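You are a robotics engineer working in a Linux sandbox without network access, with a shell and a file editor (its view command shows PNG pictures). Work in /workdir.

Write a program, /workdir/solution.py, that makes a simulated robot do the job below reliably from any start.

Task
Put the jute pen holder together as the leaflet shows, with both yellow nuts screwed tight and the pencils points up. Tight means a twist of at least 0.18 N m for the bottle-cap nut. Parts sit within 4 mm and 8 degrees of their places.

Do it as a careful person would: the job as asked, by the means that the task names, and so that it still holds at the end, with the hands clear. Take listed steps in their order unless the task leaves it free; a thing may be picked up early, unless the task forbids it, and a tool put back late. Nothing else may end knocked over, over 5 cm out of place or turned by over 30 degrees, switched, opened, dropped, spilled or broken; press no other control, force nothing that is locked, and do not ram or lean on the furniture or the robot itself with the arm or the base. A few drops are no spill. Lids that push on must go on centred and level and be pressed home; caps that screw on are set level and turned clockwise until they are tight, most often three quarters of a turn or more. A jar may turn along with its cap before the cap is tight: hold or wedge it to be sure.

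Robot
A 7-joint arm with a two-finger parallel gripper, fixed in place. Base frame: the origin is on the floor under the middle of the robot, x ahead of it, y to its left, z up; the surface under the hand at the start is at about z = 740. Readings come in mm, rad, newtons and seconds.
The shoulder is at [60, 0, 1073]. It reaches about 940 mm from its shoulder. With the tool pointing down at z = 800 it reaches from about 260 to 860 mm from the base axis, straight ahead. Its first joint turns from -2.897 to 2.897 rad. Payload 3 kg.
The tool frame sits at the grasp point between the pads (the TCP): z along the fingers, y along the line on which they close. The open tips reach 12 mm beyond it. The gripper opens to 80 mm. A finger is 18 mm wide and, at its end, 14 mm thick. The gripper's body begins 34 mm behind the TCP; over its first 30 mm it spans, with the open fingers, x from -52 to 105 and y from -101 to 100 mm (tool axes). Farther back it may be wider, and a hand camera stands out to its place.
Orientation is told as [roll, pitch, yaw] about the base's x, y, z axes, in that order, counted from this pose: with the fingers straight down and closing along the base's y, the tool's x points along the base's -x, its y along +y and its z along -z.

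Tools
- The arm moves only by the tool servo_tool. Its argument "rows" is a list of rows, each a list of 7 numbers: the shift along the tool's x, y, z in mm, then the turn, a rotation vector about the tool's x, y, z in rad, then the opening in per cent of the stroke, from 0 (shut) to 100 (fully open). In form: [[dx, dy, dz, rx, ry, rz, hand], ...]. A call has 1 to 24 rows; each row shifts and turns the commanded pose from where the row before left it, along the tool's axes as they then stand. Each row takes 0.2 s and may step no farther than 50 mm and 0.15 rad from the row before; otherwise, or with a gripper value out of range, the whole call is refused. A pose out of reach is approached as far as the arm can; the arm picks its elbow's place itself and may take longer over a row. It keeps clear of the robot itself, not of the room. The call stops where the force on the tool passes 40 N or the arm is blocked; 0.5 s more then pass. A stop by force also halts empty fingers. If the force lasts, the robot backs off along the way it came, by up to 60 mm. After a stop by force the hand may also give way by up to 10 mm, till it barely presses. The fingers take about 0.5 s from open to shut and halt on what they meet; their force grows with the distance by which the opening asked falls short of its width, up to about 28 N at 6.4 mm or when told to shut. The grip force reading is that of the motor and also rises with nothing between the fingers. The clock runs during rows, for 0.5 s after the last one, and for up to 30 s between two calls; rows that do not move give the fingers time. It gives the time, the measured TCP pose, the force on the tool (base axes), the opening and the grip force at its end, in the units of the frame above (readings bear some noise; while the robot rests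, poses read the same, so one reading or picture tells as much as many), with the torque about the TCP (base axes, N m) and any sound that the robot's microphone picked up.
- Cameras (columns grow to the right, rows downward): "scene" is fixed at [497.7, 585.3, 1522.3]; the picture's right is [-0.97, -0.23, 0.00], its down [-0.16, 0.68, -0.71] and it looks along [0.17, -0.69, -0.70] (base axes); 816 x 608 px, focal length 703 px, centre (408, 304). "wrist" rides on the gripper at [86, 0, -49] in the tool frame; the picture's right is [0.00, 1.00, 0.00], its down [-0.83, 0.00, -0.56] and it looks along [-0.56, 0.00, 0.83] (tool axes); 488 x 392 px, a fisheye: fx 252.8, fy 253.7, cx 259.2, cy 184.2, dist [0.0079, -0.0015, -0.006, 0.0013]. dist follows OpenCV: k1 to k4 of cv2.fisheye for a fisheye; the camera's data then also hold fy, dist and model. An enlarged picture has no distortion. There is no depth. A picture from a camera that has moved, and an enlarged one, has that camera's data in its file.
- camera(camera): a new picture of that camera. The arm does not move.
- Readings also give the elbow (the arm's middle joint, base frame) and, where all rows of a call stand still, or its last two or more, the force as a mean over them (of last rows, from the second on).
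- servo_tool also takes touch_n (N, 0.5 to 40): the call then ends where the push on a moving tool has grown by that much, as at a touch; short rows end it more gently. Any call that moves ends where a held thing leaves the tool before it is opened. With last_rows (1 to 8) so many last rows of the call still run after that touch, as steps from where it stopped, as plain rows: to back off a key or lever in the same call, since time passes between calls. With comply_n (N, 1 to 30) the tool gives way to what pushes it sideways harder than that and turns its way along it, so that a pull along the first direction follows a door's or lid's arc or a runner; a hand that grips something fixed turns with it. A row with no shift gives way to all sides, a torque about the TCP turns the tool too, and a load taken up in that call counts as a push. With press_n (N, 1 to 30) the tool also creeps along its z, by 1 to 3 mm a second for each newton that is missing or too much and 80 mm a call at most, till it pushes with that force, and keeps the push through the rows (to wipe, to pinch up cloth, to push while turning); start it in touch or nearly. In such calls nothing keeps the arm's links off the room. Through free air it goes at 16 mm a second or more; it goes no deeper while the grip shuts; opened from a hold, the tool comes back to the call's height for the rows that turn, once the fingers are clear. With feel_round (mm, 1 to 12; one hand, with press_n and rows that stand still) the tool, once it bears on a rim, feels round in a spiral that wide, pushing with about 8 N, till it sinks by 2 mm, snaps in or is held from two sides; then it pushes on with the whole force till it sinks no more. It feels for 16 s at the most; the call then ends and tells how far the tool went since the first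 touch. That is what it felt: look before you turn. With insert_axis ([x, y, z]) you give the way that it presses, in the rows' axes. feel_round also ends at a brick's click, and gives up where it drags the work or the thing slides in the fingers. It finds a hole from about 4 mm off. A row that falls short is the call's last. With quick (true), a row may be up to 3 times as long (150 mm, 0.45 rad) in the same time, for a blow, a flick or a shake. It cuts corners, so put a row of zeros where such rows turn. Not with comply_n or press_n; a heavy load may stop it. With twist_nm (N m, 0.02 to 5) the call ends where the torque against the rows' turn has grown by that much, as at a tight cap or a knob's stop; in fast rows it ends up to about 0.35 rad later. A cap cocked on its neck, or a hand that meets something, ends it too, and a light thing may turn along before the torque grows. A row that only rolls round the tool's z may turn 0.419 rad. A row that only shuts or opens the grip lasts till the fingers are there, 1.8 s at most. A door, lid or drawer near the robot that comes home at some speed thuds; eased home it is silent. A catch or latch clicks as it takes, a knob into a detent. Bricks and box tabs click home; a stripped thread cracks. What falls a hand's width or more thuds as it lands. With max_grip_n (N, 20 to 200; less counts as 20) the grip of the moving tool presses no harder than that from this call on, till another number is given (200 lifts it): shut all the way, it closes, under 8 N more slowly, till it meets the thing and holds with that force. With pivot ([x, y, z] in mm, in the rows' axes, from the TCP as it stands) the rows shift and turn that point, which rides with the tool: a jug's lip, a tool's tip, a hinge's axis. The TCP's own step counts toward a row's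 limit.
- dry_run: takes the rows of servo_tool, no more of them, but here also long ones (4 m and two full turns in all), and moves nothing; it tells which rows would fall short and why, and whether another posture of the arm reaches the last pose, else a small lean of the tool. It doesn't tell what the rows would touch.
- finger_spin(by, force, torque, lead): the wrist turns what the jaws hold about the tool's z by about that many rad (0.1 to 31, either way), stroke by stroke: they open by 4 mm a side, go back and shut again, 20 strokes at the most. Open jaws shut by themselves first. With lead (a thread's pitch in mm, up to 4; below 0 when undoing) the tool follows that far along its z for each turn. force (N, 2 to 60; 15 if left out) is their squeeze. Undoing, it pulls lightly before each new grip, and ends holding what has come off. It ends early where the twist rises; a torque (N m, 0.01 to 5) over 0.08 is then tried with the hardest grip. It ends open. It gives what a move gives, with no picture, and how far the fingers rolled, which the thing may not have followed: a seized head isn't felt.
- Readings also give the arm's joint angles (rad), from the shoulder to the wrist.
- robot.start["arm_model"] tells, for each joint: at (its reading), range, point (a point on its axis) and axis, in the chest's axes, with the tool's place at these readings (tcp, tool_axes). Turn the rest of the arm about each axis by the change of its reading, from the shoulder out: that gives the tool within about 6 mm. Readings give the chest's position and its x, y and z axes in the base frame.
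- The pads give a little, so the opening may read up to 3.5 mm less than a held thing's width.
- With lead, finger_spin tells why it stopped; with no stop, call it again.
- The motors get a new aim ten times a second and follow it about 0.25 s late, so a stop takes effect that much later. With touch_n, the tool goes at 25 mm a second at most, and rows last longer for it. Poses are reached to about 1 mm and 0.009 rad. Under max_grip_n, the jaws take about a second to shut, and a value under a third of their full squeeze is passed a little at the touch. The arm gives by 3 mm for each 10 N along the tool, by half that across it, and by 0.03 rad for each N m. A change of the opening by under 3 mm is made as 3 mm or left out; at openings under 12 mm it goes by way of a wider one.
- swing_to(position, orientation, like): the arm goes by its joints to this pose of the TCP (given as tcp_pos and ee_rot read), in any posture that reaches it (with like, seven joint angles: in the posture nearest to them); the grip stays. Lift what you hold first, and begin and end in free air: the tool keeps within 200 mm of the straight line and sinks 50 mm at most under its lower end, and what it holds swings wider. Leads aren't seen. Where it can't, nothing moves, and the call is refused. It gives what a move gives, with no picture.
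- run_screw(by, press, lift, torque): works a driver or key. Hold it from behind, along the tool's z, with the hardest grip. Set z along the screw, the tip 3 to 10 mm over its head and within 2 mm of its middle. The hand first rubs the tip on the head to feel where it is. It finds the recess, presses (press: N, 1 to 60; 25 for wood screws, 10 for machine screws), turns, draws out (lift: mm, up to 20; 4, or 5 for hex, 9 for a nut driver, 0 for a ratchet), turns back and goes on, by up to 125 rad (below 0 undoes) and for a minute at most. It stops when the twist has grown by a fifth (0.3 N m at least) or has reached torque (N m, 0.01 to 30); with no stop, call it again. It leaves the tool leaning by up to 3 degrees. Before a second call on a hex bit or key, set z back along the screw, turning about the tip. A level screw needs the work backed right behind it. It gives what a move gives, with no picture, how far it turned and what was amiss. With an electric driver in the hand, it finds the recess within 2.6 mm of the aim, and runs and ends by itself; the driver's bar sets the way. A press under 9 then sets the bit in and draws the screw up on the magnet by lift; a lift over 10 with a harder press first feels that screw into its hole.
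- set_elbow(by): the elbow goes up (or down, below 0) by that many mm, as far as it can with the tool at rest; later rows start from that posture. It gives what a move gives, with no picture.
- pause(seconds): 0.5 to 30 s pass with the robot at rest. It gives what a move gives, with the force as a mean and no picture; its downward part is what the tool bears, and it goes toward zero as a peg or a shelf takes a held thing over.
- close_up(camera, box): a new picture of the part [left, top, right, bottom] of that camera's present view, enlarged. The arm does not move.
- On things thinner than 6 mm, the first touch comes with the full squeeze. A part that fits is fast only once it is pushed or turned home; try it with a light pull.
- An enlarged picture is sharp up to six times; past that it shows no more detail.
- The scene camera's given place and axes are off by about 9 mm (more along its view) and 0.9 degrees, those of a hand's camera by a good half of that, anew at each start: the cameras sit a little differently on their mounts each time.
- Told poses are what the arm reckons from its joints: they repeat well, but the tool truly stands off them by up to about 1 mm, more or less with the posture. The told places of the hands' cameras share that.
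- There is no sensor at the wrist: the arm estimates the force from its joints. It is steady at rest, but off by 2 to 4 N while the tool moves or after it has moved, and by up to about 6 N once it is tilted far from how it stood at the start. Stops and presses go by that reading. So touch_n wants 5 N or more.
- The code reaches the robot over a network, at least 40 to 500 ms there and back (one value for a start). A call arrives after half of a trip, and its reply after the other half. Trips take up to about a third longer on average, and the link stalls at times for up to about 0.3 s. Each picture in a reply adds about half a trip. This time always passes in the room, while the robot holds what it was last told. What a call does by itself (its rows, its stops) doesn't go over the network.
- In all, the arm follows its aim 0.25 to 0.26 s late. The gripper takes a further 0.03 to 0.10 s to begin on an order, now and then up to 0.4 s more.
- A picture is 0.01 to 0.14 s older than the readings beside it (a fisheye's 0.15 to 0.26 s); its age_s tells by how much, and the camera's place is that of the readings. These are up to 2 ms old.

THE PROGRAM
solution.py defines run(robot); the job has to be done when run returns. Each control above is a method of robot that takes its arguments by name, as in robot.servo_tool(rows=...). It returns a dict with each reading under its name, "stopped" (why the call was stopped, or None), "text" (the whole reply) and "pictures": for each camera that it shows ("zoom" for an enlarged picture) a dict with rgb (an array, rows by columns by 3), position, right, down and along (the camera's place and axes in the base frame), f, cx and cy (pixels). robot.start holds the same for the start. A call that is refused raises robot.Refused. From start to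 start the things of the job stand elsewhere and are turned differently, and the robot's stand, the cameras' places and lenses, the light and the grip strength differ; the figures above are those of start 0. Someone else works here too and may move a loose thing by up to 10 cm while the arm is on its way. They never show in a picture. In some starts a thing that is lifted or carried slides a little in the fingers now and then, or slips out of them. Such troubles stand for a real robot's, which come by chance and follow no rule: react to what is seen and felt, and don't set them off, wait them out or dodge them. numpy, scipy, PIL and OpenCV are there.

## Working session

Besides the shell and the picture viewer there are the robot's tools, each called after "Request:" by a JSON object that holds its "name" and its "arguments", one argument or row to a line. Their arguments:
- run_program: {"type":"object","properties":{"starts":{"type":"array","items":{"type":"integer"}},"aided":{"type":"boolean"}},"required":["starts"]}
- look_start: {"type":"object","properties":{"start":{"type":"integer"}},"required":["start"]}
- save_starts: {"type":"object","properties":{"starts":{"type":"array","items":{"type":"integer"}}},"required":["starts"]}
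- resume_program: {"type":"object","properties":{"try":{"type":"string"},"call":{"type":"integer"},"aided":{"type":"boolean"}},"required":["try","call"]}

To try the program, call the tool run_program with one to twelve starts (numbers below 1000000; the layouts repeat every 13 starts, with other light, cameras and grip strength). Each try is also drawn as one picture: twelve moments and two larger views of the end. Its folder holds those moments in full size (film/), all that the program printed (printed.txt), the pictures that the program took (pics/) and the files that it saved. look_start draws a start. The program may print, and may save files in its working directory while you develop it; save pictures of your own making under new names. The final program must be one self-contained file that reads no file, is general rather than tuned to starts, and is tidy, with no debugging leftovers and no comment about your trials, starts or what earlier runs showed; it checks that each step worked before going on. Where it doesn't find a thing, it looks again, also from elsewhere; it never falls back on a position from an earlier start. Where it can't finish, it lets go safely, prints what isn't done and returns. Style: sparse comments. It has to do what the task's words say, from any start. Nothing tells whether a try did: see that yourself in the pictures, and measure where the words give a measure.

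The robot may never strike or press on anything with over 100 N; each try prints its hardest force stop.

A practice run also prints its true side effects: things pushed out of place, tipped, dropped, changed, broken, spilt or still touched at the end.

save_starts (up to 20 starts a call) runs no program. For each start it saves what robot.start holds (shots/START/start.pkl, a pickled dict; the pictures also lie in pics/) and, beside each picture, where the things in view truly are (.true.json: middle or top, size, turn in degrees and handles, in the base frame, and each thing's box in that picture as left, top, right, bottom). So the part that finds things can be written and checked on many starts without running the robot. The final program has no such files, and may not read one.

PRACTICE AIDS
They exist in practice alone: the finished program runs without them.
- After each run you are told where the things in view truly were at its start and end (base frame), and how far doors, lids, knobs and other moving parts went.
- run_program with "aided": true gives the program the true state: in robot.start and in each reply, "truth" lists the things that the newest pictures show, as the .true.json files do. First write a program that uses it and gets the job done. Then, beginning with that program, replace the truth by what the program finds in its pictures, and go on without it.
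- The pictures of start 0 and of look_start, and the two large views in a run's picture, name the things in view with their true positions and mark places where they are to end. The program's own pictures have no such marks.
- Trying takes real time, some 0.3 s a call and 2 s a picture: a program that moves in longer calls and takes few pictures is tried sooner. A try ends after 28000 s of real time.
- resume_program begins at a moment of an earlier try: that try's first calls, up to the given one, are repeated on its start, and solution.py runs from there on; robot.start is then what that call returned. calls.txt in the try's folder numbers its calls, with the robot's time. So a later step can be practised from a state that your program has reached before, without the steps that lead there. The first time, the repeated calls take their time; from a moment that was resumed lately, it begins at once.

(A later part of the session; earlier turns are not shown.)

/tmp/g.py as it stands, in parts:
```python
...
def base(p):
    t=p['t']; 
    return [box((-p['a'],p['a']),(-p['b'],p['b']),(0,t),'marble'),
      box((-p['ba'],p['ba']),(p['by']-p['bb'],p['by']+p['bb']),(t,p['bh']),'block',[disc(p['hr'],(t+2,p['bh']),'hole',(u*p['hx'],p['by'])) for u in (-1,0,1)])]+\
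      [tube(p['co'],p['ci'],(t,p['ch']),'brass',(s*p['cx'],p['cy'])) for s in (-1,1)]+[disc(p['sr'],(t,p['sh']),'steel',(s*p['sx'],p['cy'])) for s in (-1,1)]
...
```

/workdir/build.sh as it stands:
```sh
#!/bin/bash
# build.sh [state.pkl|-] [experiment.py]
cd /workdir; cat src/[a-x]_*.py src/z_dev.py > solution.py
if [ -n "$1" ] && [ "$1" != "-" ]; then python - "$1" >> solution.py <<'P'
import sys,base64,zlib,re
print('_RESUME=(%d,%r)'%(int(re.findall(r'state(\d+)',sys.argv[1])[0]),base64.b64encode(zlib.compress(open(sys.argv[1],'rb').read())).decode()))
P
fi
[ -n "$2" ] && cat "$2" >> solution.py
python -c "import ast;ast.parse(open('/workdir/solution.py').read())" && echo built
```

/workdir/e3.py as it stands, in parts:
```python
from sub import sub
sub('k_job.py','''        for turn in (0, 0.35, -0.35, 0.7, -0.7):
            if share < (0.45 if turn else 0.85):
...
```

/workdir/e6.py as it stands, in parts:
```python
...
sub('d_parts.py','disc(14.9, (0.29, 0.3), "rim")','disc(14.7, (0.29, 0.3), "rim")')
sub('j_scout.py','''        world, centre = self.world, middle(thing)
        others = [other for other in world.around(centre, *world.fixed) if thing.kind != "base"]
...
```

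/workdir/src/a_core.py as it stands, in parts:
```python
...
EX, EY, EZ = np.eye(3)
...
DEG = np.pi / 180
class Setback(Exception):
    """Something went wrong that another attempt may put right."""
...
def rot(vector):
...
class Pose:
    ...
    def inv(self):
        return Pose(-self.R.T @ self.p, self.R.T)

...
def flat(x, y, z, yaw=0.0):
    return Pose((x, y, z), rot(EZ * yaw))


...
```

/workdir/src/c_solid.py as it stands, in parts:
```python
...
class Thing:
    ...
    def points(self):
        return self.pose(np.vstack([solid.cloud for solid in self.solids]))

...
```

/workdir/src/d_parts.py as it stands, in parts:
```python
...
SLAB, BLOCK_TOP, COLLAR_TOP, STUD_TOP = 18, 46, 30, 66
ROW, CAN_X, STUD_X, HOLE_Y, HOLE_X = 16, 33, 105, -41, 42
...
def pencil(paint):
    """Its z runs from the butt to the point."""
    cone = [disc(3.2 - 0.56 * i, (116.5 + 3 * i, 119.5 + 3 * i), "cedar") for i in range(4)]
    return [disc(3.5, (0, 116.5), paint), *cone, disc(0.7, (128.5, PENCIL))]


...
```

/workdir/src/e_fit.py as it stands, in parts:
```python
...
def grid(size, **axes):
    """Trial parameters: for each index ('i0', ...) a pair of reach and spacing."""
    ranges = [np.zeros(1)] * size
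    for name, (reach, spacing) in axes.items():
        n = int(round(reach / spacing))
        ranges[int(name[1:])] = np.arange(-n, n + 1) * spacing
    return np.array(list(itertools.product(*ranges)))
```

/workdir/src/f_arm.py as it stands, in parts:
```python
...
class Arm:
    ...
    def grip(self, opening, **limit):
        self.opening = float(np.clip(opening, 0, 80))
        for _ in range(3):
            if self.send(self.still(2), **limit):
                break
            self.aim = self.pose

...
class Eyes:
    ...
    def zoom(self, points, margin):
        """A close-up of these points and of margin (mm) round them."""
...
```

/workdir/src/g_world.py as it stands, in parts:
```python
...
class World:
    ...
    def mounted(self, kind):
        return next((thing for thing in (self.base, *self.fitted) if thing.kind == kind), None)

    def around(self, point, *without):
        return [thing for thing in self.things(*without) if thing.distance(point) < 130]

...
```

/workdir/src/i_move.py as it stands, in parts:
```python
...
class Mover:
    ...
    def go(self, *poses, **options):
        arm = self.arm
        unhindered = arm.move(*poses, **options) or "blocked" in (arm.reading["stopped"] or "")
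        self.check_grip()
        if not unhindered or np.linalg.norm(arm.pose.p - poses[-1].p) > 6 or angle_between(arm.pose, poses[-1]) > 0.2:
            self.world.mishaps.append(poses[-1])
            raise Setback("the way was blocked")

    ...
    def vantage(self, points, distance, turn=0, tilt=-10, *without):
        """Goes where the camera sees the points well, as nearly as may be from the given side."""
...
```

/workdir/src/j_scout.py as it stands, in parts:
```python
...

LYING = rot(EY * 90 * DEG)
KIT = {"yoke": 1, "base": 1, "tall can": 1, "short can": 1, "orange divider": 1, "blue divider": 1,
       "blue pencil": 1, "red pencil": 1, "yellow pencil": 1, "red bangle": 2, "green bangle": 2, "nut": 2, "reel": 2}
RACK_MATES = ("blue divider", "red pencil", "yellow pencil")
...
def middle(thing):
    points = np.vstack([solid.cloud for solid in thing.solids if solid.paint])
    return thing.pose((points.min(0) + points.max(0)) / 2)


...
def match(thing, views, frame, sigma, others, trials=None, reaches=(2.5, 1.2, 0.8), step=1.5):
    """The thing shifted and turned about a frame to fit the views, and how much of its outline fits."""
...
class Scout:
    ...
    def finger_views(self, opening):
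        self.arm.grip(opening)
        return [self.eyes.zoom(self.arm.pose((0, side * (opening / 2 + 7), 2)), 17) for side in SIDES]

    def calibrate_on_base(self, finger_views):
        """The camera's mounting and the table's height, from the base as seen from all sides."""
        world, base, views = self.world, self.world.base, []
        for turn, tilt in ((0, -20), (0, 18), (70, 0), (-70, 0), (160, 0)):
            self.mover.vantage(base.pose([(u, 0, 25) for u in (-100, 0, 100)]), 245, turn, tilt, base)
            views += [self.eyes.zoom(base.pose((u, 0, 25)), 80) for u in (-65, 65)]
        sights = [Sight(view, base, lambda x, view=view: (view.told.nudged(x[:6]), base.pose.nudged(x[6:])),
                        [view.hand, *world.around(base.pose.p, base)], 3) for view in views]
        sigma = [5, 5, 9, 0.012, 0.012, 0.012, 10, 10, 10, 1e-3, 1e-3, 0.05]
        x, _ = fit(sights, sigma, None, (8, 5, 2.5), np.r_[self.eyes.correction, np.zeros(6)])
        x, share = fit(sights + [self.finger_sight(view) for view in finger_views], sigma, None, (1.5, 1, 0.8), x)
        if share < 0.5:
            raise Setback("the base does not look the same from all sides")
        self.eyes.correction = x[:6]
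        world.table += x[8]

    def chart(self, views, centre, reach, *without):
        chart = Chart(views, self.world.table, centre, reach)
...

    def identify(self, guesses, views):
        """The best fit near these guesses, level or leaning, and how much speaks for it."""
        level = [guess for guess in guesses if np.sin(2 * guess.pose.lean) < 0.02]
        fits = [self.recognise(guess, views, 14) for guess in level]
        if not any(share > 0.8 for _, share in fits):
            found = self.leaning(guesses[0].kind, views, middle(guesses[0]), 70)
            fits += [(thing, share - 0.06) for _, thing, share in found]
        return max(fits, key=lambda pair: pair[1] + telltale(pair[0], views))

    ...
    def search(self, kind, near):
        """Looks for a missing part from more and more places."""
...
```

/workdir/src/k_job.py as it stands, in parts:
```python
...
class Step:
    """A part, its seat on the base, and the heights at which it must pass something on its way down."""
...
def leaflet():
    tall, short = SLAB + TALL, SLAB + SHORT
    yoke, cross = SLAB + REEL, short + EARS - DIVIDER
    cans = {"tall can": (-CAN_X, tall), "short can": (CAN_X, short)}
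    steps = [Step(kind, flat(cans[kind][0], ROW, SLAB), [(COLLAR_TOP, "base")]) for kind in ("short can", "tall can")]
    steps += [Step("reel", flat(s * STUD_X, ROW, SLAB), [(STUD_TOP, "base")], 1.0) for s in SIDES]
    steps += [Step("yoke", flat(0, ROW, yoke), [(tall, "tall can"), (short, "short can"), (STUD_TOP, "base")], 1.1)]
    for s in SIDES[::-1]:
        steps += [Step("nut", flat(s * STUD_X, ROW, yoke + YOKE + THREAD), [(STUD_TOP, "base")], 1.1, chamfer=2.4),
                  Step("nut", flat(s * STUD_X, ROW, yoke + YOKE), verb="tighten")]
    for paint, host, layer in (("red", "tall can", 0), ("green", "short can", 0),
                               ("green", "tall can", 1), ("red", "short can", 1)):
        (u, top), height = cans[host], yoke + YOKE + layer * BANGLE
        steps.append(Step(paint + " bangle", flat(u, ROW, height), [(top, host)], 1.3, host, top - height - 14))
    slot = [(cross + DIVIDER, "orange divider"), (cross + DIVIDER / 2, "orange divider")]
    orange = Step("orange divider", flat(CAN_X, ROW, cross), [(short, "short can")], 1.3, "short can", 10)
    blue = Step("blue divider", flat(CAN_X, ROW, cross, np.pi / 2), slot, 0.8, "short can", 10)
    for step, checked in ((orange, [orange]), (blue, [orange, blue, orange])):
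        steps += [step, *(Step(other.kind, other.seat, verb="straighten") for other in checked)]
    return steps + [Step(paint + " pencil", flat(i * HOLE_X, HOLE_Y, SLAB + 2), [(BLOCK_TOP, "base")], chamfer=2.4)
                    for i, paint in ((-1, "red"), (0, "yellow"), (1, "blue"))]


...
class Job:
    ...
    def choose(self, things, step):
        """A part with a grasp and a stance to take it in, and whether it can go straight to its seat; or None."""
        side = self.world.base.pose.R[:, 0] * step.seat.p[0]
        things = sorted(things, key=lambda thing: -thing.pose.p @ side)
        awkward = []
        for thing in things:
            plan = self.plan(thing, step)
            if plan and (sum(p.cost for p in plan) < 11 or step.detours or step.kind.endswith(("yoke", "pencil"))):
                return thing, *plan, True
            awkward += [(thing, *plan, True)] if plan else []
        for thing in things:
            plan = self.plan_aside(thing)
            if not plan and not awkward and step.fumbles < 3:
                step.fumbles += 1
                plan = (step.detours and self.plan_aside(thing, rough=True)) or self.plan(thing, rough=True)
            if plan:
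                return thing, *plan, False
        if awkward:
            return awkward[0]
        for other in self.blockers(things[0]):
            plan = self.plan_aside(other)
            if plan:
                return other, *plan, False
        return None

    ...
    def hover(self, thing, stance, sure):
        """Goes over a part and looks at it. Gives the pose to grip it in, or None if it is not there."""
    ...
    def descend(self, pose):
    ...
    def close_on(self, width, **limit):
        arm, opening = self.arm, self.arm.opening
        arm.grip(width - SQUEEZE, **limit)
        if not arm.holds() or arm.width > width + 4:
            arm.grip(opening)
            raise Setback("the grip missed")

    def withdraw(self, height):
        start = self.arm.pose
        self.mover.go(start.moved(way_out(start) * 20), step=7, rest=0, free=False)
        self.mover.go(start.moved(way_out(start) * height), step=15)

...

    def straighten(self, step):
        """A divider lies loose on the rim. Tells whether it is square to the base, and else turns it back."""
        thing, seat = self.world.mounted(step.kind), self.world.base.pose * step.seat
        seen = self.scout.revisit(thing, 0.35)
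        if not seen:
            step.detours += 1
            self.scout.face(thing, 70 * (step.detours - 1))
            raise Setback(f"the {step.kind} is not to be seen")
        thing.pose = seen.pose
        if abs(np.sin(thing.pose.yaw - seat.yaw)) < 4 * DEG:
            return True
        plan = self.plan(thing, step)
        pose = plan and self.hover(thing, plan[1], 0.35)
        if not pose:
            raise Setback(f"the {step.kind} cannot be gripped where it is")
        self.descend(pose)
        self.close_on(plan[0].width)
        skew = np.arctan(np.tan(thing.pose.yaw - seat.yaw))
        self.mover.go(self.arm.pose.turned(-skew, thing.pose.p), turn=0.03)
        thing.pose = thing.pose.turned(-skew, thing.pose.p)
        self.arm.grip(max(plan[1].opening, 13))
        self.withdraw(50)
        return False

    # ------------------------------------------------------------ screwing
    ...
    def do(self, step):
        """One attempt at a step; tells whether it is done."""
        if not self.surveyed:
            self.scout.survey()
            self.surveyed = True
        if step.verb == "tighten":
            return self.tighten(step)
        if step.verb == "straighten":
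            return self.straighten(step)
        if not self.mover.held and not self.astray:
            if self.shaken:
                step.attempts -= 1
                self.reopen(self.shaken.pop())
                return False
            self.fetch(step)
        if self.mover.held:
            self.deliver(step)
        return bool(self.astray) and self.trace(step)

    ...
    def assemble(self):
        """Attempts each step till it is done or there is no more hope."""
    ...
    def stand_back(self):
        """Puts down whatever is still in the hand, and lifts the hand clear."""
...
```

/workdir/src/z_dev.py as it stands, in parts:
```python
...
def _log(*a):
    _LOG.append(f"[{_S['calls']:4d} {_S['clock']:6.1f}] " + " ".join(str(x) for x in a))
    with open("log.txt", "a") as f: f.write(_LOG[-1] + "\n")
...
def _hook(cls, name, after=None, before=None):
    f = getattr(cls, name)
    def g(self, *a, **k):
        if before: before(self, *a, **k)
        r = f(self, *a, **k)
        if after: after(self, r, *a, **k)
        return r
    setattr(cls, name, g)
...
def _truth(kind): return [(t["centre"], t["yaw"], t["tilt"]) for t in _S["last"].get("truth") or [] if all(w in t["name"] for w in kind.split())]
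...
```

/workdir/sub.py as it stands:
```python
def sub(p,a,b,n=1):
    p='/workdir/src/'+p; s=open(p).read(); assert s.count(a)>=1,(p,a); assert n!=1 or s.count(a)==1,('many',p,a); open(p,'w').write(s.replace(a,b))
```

View /workdir/runs/068_start439/film.png

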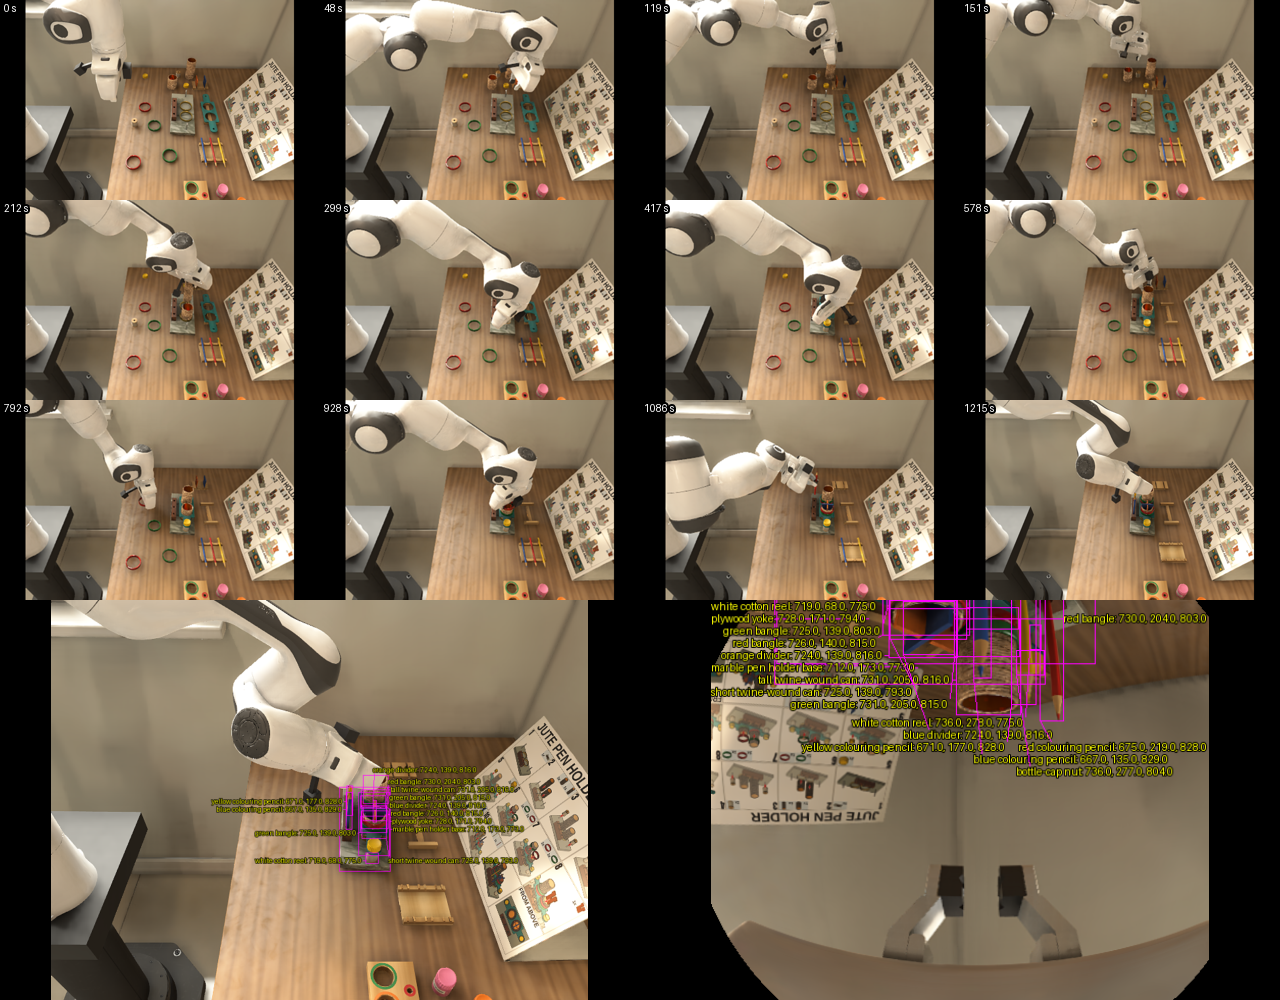

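View /workdir/runs/068_start448/film.png

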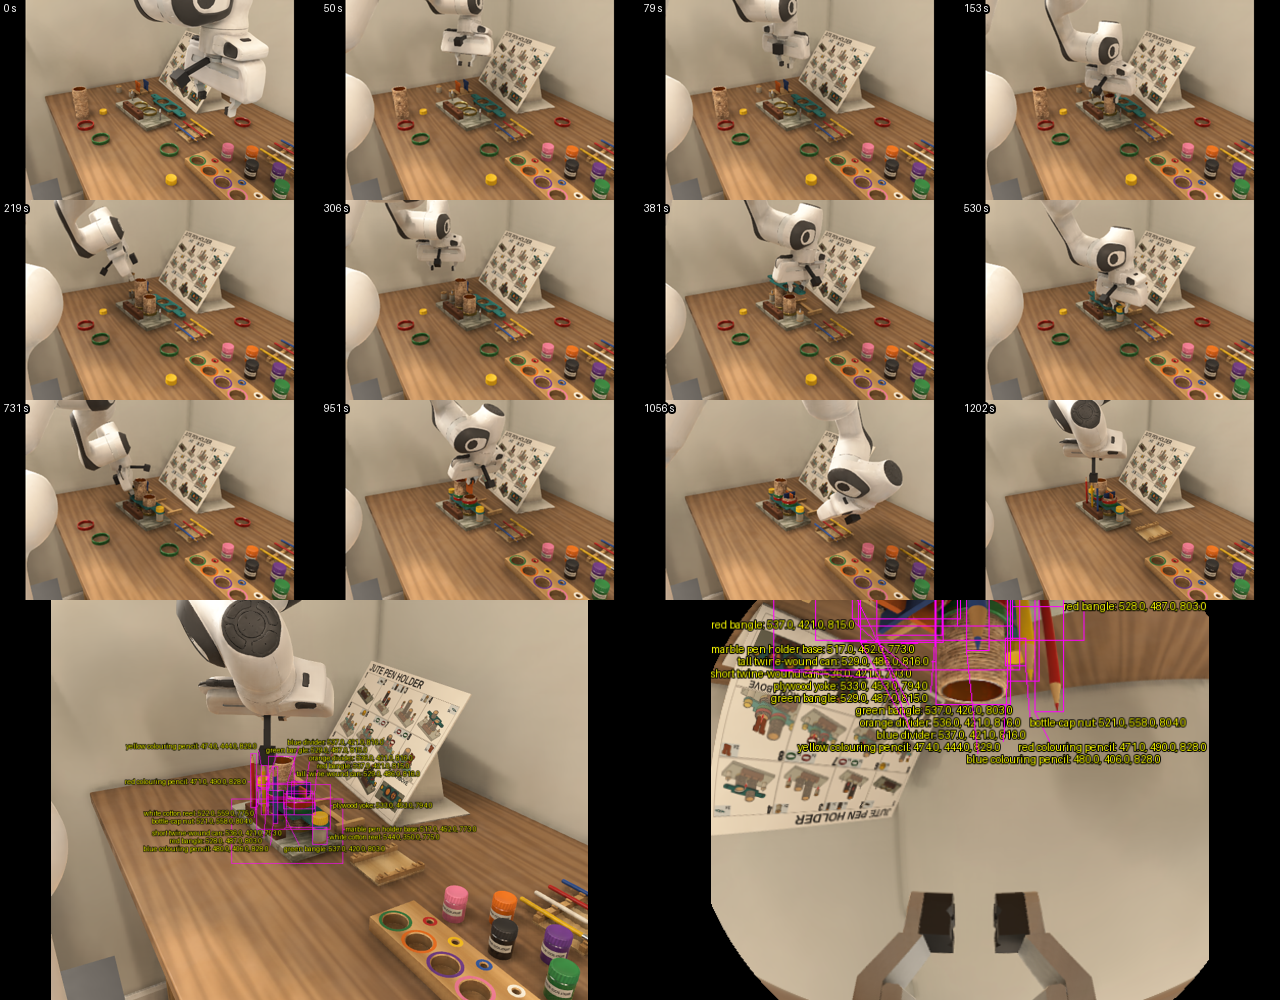

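```bash
cd /workdir && cp -r src src_bak17 && python - <<'E'
from sub import sub
sub('k_job.py', '''    return steps + [Step(paint + " pencil", flat(i * HOLE_X, HOLE_Y, SLAB + 2), [(BLOCK_TOP, "base")], chamfer=2.4)
                    for i, paint in ((-1, "red"), (0, "yellow"), (1, "blue"))]
''', '''    for u, kind in ((-HOLE_X, "red pencil"), (0, "yellow pencil"), (HOLE_X, "blue pencil")):
        seat = flat(u, HOLE_Y, SLAB + 2)
        steps += [Step(kind, seat, [(BLOCK_TOP, "base")], chamfer=2.4), Step(kind, seat, verb="straighten")]
    return steps
''')
sub('k_job.py', '''    def straighten(self, step):
        """A divider''', '''    def take_hold(self, thing, step):
        """Grips a fitted part where it is; gives the opening that frees it again."""
        plan = self.plan(thing, step)
        pose = plan and self.hover(thing, plan[1], 0.35)
        if not pose:
            raise Setback(f"the {step.kind} cannot be gripped where it is")
        self.descend(pose)
        self.close_on(plan[0].width)
        return max(plan[1].opening, 13)

    def square_up(self, step):
        """A divider''')
sub('k_job.py', '''        plan = self.plan(thing, step)
        pose = plan and self.hover(thing, plan[1], 0.35)
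        if not pose:
            raise Setback(f"the {step.kind} cannot be gripped where it is")
        self.descend(pose)
        self.close_on(plan[0].width)
        skew =''', '''        opening = self.take_hold(thing, step)
        skew =''')
sub('k_job.py', '''        self.arm.grip(max(plan[1].opening, 13))
        self.withdraw(50)
        return False
''', '''        self.arm.grip(opening)
        self.withdraw(50)
        return False

    def stand_up(self, step):
        """A pencil has play in its hole. Tells whether it stands upright, and else tips it back."""
        thing = self.world.mounted(step.kind)
        thing.pose = self.world.base.pose * step.seat
        hole = Pose(thing.pose(EZ * (BLOCK_TOP - step.seat.p[2]) / 2))
        thing.pose = self.scout.plumb(thing, hole).pose
        if thing.pose.lean < UPRIGHT:
            return True
        opening = self.take_hold(thing, step)
        back = hole * Pose(R=rot(np.cross(thing.pose.R[:, 2], EZ))) * hole.inv()
        self.mover.go(back * self.arm.pose, turn=0.015)
        thing.pose = back * thing.pose
        self.arm.grip(opening)
        self.withdraw(100)
        return False
''')
sub('k_job.py', '''            return self.straighten(step)
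''', '''            return self.stand_up(step) if step.kind.endswith("pencil") else self.square_up(step)
''')
sub('j_scout.py', '''LYING = rot(EY * 90 * DEG)
''', '''LYING = rot(EY * 90 * DEG)
UPRIGHT = 2 * DEG
''')
sub('j_scout.py', '''    def identify(self, guesses, views):''', '''    def plumb(self, pencil, hole):
        """How a pencil stands in its hole. One that seems to lean is looked at from a second side."""
        views, others = [], self.world.around(middle(pencil), pencil)
        for turn in (0, 70, -70):
            self.mover.vantage(pencil.pose([EZ * z for z in (40, 80, 120)]), 200, turn, 0, pencil)
            views.append(self.eyes.zoom(pencil.points()[::20], 18))
            seen, share = match(pencil, views, hole, (1, 1, 0.7, 0.06, 0.06, 1e-3), others,
                                grid(6, i3=(0.1, 0.005), i4=(0.1, 0.005)), step=1.0)
            if share > 0.4 and (seen.pose.lean < UPRIGHT / 2 or len(views) > 1):
                return seen
        raise Setback(f"the {pencil.kind} is not to be seen in its hole")

    def identify(self, guesses, views):''')
E
grep -n "def lean" -A3 src/a_core.py; grep -n "def mounted" -A4 src/g_world.py
python - <<'E'
import glob,re
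for f in sorted(glob.glob('/workdir/runs/0[4-6]*/log.txt')):
    L=open(f).read().split('\n')
    for i,l in enumerate(L):
        if 'traced True' in l:
            ctx=L[i-2:i]
            s=' '.join(ctx)
            if 'pencil' in s:
                m=re.search(r'deg \[([^\]]*)\]',s); d=[abs(float(x)) for x in m.group(1).split()] if m else [0,0]
                t=re.search(r'tilt (\d+)',s)
                if (t and int(t.group(1))>=3) or max(d[:2])>2.5: print(f.split('/')[3], re.sub(' +',' ',s)[:230])
E
```

```text
84:    def lean(self):
85-        return np.arccos(np.clip(abs(self.R[2, 2]), 0, 1))
86-
87-
37:    def mounted(self, kind):
38-        return next((thing for thing in (self.base, *self.fitted) if thing.kind == kind), None)
39-
40-    def around(self, point, *without):
41-        return [thing for thing in self.things(*without) if thing.distance(point) < 130]
043_start103 [ 725 1281.9] fit red pencil sh 0.81 d [-3.33 -0.72 -1.83] deg [-1.2 -2.5 -0. ] 0.1s [ 725 1281.9] truth err [-3.19 -4.06 -3.34] tilt 3 mine 2.7
043_start104 [ 707 1205.9] fit red pencil sh 0.66 d [ 0.26 0.38 -0.6 ] deg [0.4 0.9 0. ] 0.1s [ 707 1205.9] truth err [ 4.62 -1.86 -1.64] tilt 4 mine 0.9
043_start105 [ 898 1675.9] fit yellow pencil sh 0.76 d [-2.17 -0.64 -3.13] deg [ 1.3 -1.7 -0. ] 0.1s [ 898 1675.9] truth err [-2.21 2.45 -4.25] tilt 4 mine 2.1
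043_start105 [ 925 1724.0] fit blue pencil sh 0.54 d [ 0.39 0.24 -0.7 ] deg [0.5 0.7 0. ] 0.1s [ 925 1724.0] truth err [ 2.05 -2.44 -1.82] tilt 4 mine 0.9
043_start109 [ 782 1247.1] fit red pencil sh 0.87 d [-1.48 0.22 1.28] deg [ 0. -2.9 0. ] 0.1s [ 782 1247.1] truth err [ 0.06 0.7 -0.34] tilt 2 mine 2.9
043_start111 [ 983 1503.8] fit yellow pencil sh 0.91 d [-0.9 -1.18 2.46] deg [ 3.1 -0.5 0. ] 0.1s [ 983 1503.8] truth err [-1.06 -1.15 1.93] tilt 0 mine 3.1
048_start116 [ 677 1164.5] fit blue pencil sh 0.57 d [-1.89 0.79 0.27] deg [-1. -1.6 0. ] 0.1s [ 677 1164.5] truth err [ 1.67 2.07 -1.62] tilt 3 mine 1.9
048_start117 [ 607 989.9] fit yellow pencil sh 0.58 d [ 0.38 -0.97 0.21] deg [ 0.6 0.3 -0. ] 0.1s [ 607 989.9] truth err [ 3.1 0.59 -2.14] tilt 3 mine 0.7
048_start122 [ 651 1102.3] fit blue pencil sh 0.53 d [-0.14 0.27 0.07] deg [0.4 0.1 0. ] 0.1s [ 651 1102.3] truth err [ 3.06 0.27 -1.74] tilt 4 mine 0.5
048_start236 [ 641 1159.9] fit yellow pencil sh 0.92 d [-0.22 0.18 1.02] deg [-1.9 1.9 0. ] 0.1s [ 641 1159.9] truth err [-2.51 -3.49 0.53] tilt 4 mine 2.7
050_start123 [ 562 929.0] fit red pencil sh 0.61 d [-0.62 0.52 -0.55] deg [ 0.1 -0.7 0. ] 0.1s [ 562 929.0] truth err [ 3.15 1.59 -1.29] tilt 3 mine 0.7
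050_start127 [ 623 991.3] fit yellow pencil sh 0.79 d [-0.99 -0.27 1.62] deg [ 2. -2.3 0. ] 0.1s [ 623 991.3] truth err [ 1.72 1.56 -0.13] tilt 3 mine 3.1
050_start130 [ 608 1048.2] fit yellow pencil sh 0.63 d [-0.2 0.21 -0.62] deg [0.6 0.2 0. ] 0.1s [ 608 1048.2] truth err [ 1.64 0.88 -2.03] tilt 3 mine 0.6
050_start132 [ 692 1263.1] fit blue pencil sh 0.59 d [-1.71 0.69 0.48] deg [-0.8 -1.6 0. ] 0.1s [ 692 1263.1] truth err [ 1.48 1.47 -1.15] tilt 4 mine 1.8
050_start134 [ 653 1092.3] fit yellow pencil sh 0.80 d [ 0.99 -0.93 1.39] deg [2.1 1.4 0. ] 0.1s [ 653 1092.3] truth err [0.54 1.86 0.03] tilt 3 mine 2.5
051_start135 [ 792 1300.2] fit yellow pencil sh 0.57 d [-0.21 0.33 -0.49] deg [-0. 0.5 0. ] 0.1s [ 792 1300.2] truth err [ 2.84 -0.09 -1.91] tilt 4 mine 0.5
051_start138 [ 627 1055.9] fit red pencil sh 0.93 d [0.76 0.7 2.08] deg [-2.1 1.8 -0. ] 0.1s [ 627 1055.9] truth err [-1.88 -1.23 0.88] tilt 4 mine 2.7
051_start143 [ 610 1031.7] fit yellow pencil sh 0.81 d [-0.58 -0.69 0.61] deg [ 0.6 -1.2 0. ] 0.1s [ 610 1031.7] truth err [ 1.63 1.23 -0.8 ] tilt 3 mine 1.4
053_start147 [ 693 1299.6] fit red pencil sh 0.64 d [ 0.34 -0.6 1.73] deg [0.9 1.7 0. ] 0.1s [ 693 1299.6] truth err [0. 3.15 0.58] tilt 4 mine 1.9
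053_start151 [ 613 991.7] fit yellow pencil sh 0.59 d [ 0.96 -1.02 0.05] deg [0.8 1.4 0. ] 0.1s [ 613 991.7] truth err [ 1.79 1.4 -0.99] tilt 3 mine 1.6
053_start152 [ 655 1136.4] fit blue pencil sh 0.66 d [-0.09 -0.27 -0.76] deg [0.8 0.3 0. ] 0.1s [ 655 1136.4] truth err [ 1.69 1.73 -2.21] tilt 4 mine 0.9
053_start154 [ 623 988.3] fit red pencil sh 0.97 d [ 1.94 -0.54 1.88] deg [-1.2 2.2 -0. ] 0.1s [ 623 988.3] truth err [-0.91 -2.19 0.44] tilt 4 mine 2.5
053_start157 [ 633 1203.2] fit blue pencil sh 0.59 d [ 0.01 0.03 -0.29] deg [ 0.1 -0.1 0. ] 0.1s [ 633 1203.2] truth err [ 2.35 -2.5 -1.68] tilt 4 mine 0.2
```

```bash
cd /workdir && ls runs/053_start154/state06* && cat > x_pencil.py <<'E'
def _plumbed(self, r, pencil, hole):
    line = f"PLUMB {pencil.kind} lean {np.degrees(r.pose.lean):.1f} middle {middle(r).round(1)} seat {middle(pencil).round(1)} truth {_truth(pencil.kind)}"
    _log(line); print(line)
_hook(Scout, "plumb", _plumbed)
def _experiment(job):
    job.left = leaflet()[20:]
    job.assemble(); job.stand_back()
E
./build.sh runs/053_start154/state0623.pkl x_pencil.py
```

```text
runs/053_start154/state0623.pkl
runs/053_start154/state0660.pkl
built
```

Request:
{"name": "resume_program", "arguments": {
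  "try": "053_start154",
  "call": 623,
  "aided": true
}}

```text
start 154: the program ran to its end; ended at 1126 s after 87 calls; force stops 0; side effects: none; picture: runs/069_start154/film.png
truly, at the start (base frame, mm): marble pen holder base middle [566.0, 252.0, 773.0], turned -97.0 degrees; tall twine-wound can middle [400.0, 438.0, 798.0], turned -172.0 degrees; short twine-wound can middle [432.0, 538.0, 775.0], turned 77.0 degrees; white cotton reel middle [580.0, 511.0, 757.0], turned -33.0 degrees; white cotton reel middle [484.0, 396.0, 757.0], turned 178.0 degrees; plywood yoke middle [680.0, 243.0, 758.0], turned -95.0 degrees; red bangle middle [348.0, 220.0, 746.0], turned 129.0 degrees; green bangle middle [375.0, 71.0, 746.0], turned 172.0 degrees; green bangle middle [769.0, 17.0, 746.0], turned -63.0 degrees; red bangle middle [483.0, 56.0, 746.0], turned 164.0 degrees; orange divider middle [661.0, 451.0, 772.0], turned -95.0 degrees; blue divider middle [705.0, 447.0, 772.0], turned -95.0 degrees; red colouring pencil middle [637.0, 27.0, 758.0], turned 175.0 degrees; yellow colouring pencil middle [671.0, 24.0, 758.0], turned -5.0 degrees; blue colouring pencil middle [600.0, 30.0, 758.0], turned -5.0 degrees; bottle-cap nut middle [565.0, 426.0, 747.0], turned -174.0 degrees
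truly, at the end (base frame, mm): marble pen holder base middle [566.0, 253.0, 773.0], turned -97.0 degrees; tall twine-wound can middle [585.0, 283.0, 816.0], turned 162.0 degrees; short twine-wound can middle [579.0, 218.0, 793.0], turned 61.0 degrees; white cotton reel middle [594.0, 356.0, 775.0], turned 28.0 degrees; white cotton reel middle [569.0, 147.0, 775.0], turned 80.0 degrees; plywood yoke middle [583.0, 250.0, 794.0], turned -97.0 degrees; red bangle middle [585.0, 282.0, 803.0], turned 114.0 degrees; green bangle middle [586.0, 282.0, 815.0], turned -179.0 degrees; green bangle middle [577.0, 219.0, 803.0], turned -69.0 degrees; red bangle middle [579.0, 218.0, 815.0], turned 97.0 degrees; orange divider middle [579.0, 220.0, 816.0], turned -96.0 degrees; blue divider middle [579.0, 220.0, 816.0], turned -7.0 degrees; red colouring pencil middle [530.0, 299.0, 828.0], turned 106.0 degrees; yellow colouring pencil middle [525.0, 257.0, 828.0], turned 64.0 degrees; blue colouring pencil middle [520.0, 217.0, 828.0], turned 33.0 degrees; bottle-cap nut middle [594.0, 355.0, 804.0], turned 146.0 degrees
PLUMB red pencil lean 0.2 middle [529.3 299.5 824.4] seat [530.  299.2 824.3] truth [([530.0, 299.0, 828.0], 106.0, 0)]
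PLUMB yellow pencil lean 4.1 middle [522.3 255.5 824.6] seat [524.8 257.2 824.3] truth [([522.0, 255.0, 829.0], 63.0, 4)]
PLUMB yellow pencil lean 0.2 middle [524.9 257.4 824.4] seat [524.8 257.2 824.3] truth [([525.0, 257.0, 828.0], 64.0, 0)]
PLUMB blue pencil lean 0.5 middle [520.  216.6 824.3] seat [519.8 215.4 824.3] truth [([520.0, 217.0, 828.0], 33.0, 0)]
calls 710 clock 1126.3 left 0 setbacks 0
```

```bash
cd /workdir && grep -n -A22 "PLUMB yellow pencil lean 4" runs/069_start154/log.txt | cut -c1-170; grep -B2 PLUMB runs/069_start154/log.txt | grep fit | cut -c1-120; cat src/[a-x]_*.py > solution.py && cp solution.py final_v6.py && awk 'length>120' solution.py | wc -l && python -c "import solution; print([str(s) for s in solution.leaflet()][-7:])" && diff final_v5.py final_v6.py; grep -c "_log\|DEV\|truth" solution.py
```

```text
64:[ 662 1049.2] PLUMB yellow pencil lean 4.1 middle [522.3 255.5 824.6] seat [524.8 257.2 824.3] truth [([522.0, 255.0, 829.0], 63.0, 4)]
65-[ 664 1054.4]       SWING posture off [-0.15  0.    0.15 -0.   -0.01 -0.01 -0.  ]
66-[ 666 1055.5]     fit yellow pencil  sh 0.75 d [-2.46 -4.14 -0.07] deg [-0. -0. -0.] 0.1s
67-[ 666 1055.5]         truth err [-2.31 -3.72 -1.22] tilt 4 mine 4.1
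68-[ 669 1063.6]       move ok err [-1.3  -1.25 -0.36] mrad [-3.  1.  2.] F [-0.8, -0.8, 0.6] touch
69-[ 670 1064.8]       grip (-7,) -> 5.9 44.3 F [-1.6, -0.2, 0.8]
70-[ 672 1068.1]       grip (21,) -> 21.0 0.1 F [-0.3, -0.8, 0.4]
71-[ 674 1071.4] === STEP straighten the yellow pencil [  0. -41.  20.]
72-[ 674 1071.4] STATE yellow pencil
73-[ 676 1076.6]       SWING posture off [-0.12 -0.    0.12  0.   -0.01 -0.    0.  ]
74-[ 678 1077.8]     fit yellow pencil  sh 0.85 d [-0.16  0.19  0.05] deg [ 0.   0.2 -0. ] 0.1s
75-[ 678 1077.8]         truth err [-0.11  0.41 -0.39] tilt 0 mine 0.2
76-[ 678 1077.8] PLUMB yellow pencil lean 0.2 middle [524.9 257.4 824.4] seat [524.8 257.2 824.3] truth [([525.0, 257.0, 828.0], 64.0, 0)]
77-[ 678 1077.8] === STEP fit the blue pencil [ 42. -41.  20.]
78-[ 678 1077.8] STATE blue pencil
79-[ 678 1077.8]   plan c0.0+0.5 w7 at [ 0.  0. 72.] tilt 54 pick hd 2 roll -0 op 21 rm 3.1 slack 235
80-[ 682 1082.3]     fit blue pencil    sh 0.97 d [0.37 0.06 0.03] deg [ 0.  -0.  -0.3] 0.1s
81-[ 682 1082.3]         truth err [0.03 0.28 0.02] tilt 90 mine 90.0
82-[ 682 1082.3]     fit blue pencil    sh 0.66 d [0.77 3.85 0.  ] deg [-0.   0.  -0.3] 0.1s
83-[ 682 1082.3]     fit blue pencil    sh 0.69 d [ 0.24 -0.62  0.11] deg [-0.   0.  -0.3] 0.1s
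84-[ 682 1082.3]     fit blue pencil    sh 0.82 d [ 1.42 12.02 -0.02] deg [-0.   0.  -0.3] 0.1s
85-[ 682 1082.3]     fit blue pencil    sh 0.82 d [ 0.27 -1.93 -0.01] deg [-0.   0.  -0.3] 0.1s
86-[ 682 1082.3]     fit blue pencil    sh 0.56 d [ 0.22 -0.79  0.06] deg [-0.   0.  -0.3] 0.1s
[ 627  998.1]     fit red pencil     sh 0.77 d [-0.74  0.07  0.07] deg [-0.2  0.1 -0. ] 0.1s
[ 662 1049.2]     fit yellow pencil  sh 0.71 d [0.39 0.64 0.43] deg [ 2.6 -3.2  0. ] 0.2s
[ 678 1077.8]     fit yellow pencil  sh 0.85 d [-0.16  0.19  0.05] deg [ 0.   0.2 -0. ] 0.1s
[ 709 1122.5]     fit blue pencil    sh 0.58 d [-0.31  1.1  -0.03] deg [-0.1  0.5  0. ] 0.1s
0
['straighten the orange divider', 'fit the red pencil', 'straighten the red pencil', 'fit the yellow pencil', 'straighten the yellow pencil', 'fit the blue pencil', 'straighten the blue pencil']
1529a1530
> UPRIGHT = 2 * DEG
1870a1872,1883
>     def plumb(self, pencil, hole):
>         """How a pencil stands in its hole. One that seems to lean is looked at from a second side."""
>         views, others = [], self.world.around(middle(pencil), pencil)
>         for turn in (0, 70, -70):
>             self.mover.vantage(pencil.pose([EZ * z for z in (40, 80, 120)]), 200, turn, 0, pencil)
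>             views.append(self.eyes.zoom(pencil.points()[::20], 18))
>             seen, share = match(pencil, views, hole, (1, 1, 0.7, 0.06, 0.06, 1e-3), others,
>                                 grid(6, i3=(0.1, 0.005), i4=(0.1, 0.005)), step=1.0)
>             if share > 0.4 and (seen.pose.lean < UPRIGHT / 2 or len(views) > 1):
>                 return seen
>         raise Setback(f"the {pencil.kind} is not to be seen in its hole")
> 
1994,1995c2007,2010
<     return steps + [Step(paint + " pencil", flat(i * HOLE_X, HOLE_Y, SLAB + 2), [(BLOCK_TOP, "base")], chamfer=2.4)
<                     for i, paint in ((-1, "red"), (0, "yellow"), (1, "blue"))]
---
>     for u, kind in ((-HOLE_X, "red pencil"), (0, "yellow pencil"), (HOLE_X, "blue pencil")):
>         seat = flat(u, HOLE_Y, SLAB + 2)
>         steps += [Step(kind, seat, [(BLOCK_TOP, "base")], chamfer=2.4), Step(kind, seat, verb="straighten")]
>     return steps
2386c2401,2411
<     def straighten(self, step):
---
>     def take_hold(self, thing, step):
>         """Grips a fitted part where it is; gives the opening that frees it again."""
>         plan = self.plan(thing, step)
>         pose = plan and self.hover(thing, plan[1], 0.35)
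>         if not pose:
>             raise Setback(f"the {step.kind} cannot be gripped where it is")
>         self.descend(pose)
>         self.close_on(plan[0].width)
>         return max(plan[1].opening, 13)
> 
>     def square_up(self, step):
2397,2402c2422
<         plan = self.plan(thing, step)
<         pose = plan and self.hover(thing, plan[1], 0.35)
<         if not pose:
<             raise Setback(f"the {step.kind} cannot be gripped where it is")
<         self.descend(pose)
<         self.close_on(plan[0].width)
---
>         opening = self.take_hold(thing, step)
2406c2426
<         self.arm.grip(max(plan[1].opening, 13))
---
>         self.arm.grip(opening)
2409a2430,2445
>     def stand_up(self, step):
>         """A pencil has play in its hole. Tells whether it stands upright, and else tips it back."""
>         thing = self.world.mounted(step.kind)
>         thing.pose = self.world.base.pose * step.seat
>         hole = Pose(thing.pose(EZ * (BLOCK_TOP - step.seat.p[2]) / 2))
>         thing.pose = self.scout.plumb(thing, hole).pose
>         if thing.pose.lean < UPRIGHT:
>             return True
>         opening = self.take_hold(thing, step)
>         back = hole * Pose(R=rot(np.cross(thing.pose.R[:, 2], EZ))) * hole.inv()
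>         self.mover.go(back * self.arm.pose, turn=0.015)
>         thing.pose = back * thing.pose
>         self.arm.grip(opening)
>         self.withdraw(100)
>         return False
> 
2473c2509
<             return self.straighten(step)
---
>             return self.stand_up(step) if step.kind.endswith("pencil") else self.square_up(step)
0
```

```bash
cd /workdir && python - <<'E'
from sub import sub
sub('k_job.py', '''        self.descend(pose)
        self.close_on(plan[0].width)
''', '''        # From here a pencil is seen side on, which tells little of how far away it is.
        self.descend(plan[1].pose if step.kind.endswith("pencil") else pose)
        self.close_on(plan[0].width)
''')
E
cat src/[a-x]_*.py > solution.py && cp solution.py final_v6.py && awk 'length>120' solution.py | wc -l && python -c "import solution" && grep -n -A11 "def take_hold" solution.py
```

```text
0
2401:    def take_hold(self, thing, step):
2402-        """Grips a fitted part where it is; gives the opening that frees it again."""
2403-        plan = self.plan(thing, step)
2404-        pose = plan and self.hover(thing, plan[1], 0.35)
2405-        if not pose:
2406-            raise Setback(f"the {step.kind} cannot be gripped where it is")
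2407-        # From here a pencil is seen side on, which tells little of how far away it is.
2408-        self.descend(plan[1].pose if step.kind.endswith("pencil") else pose)
2409-        self.close_on(plan[0].width)
2410-        return max(plan[1].opening, 13)
2411-
2412-    def square_up(self, step):
```

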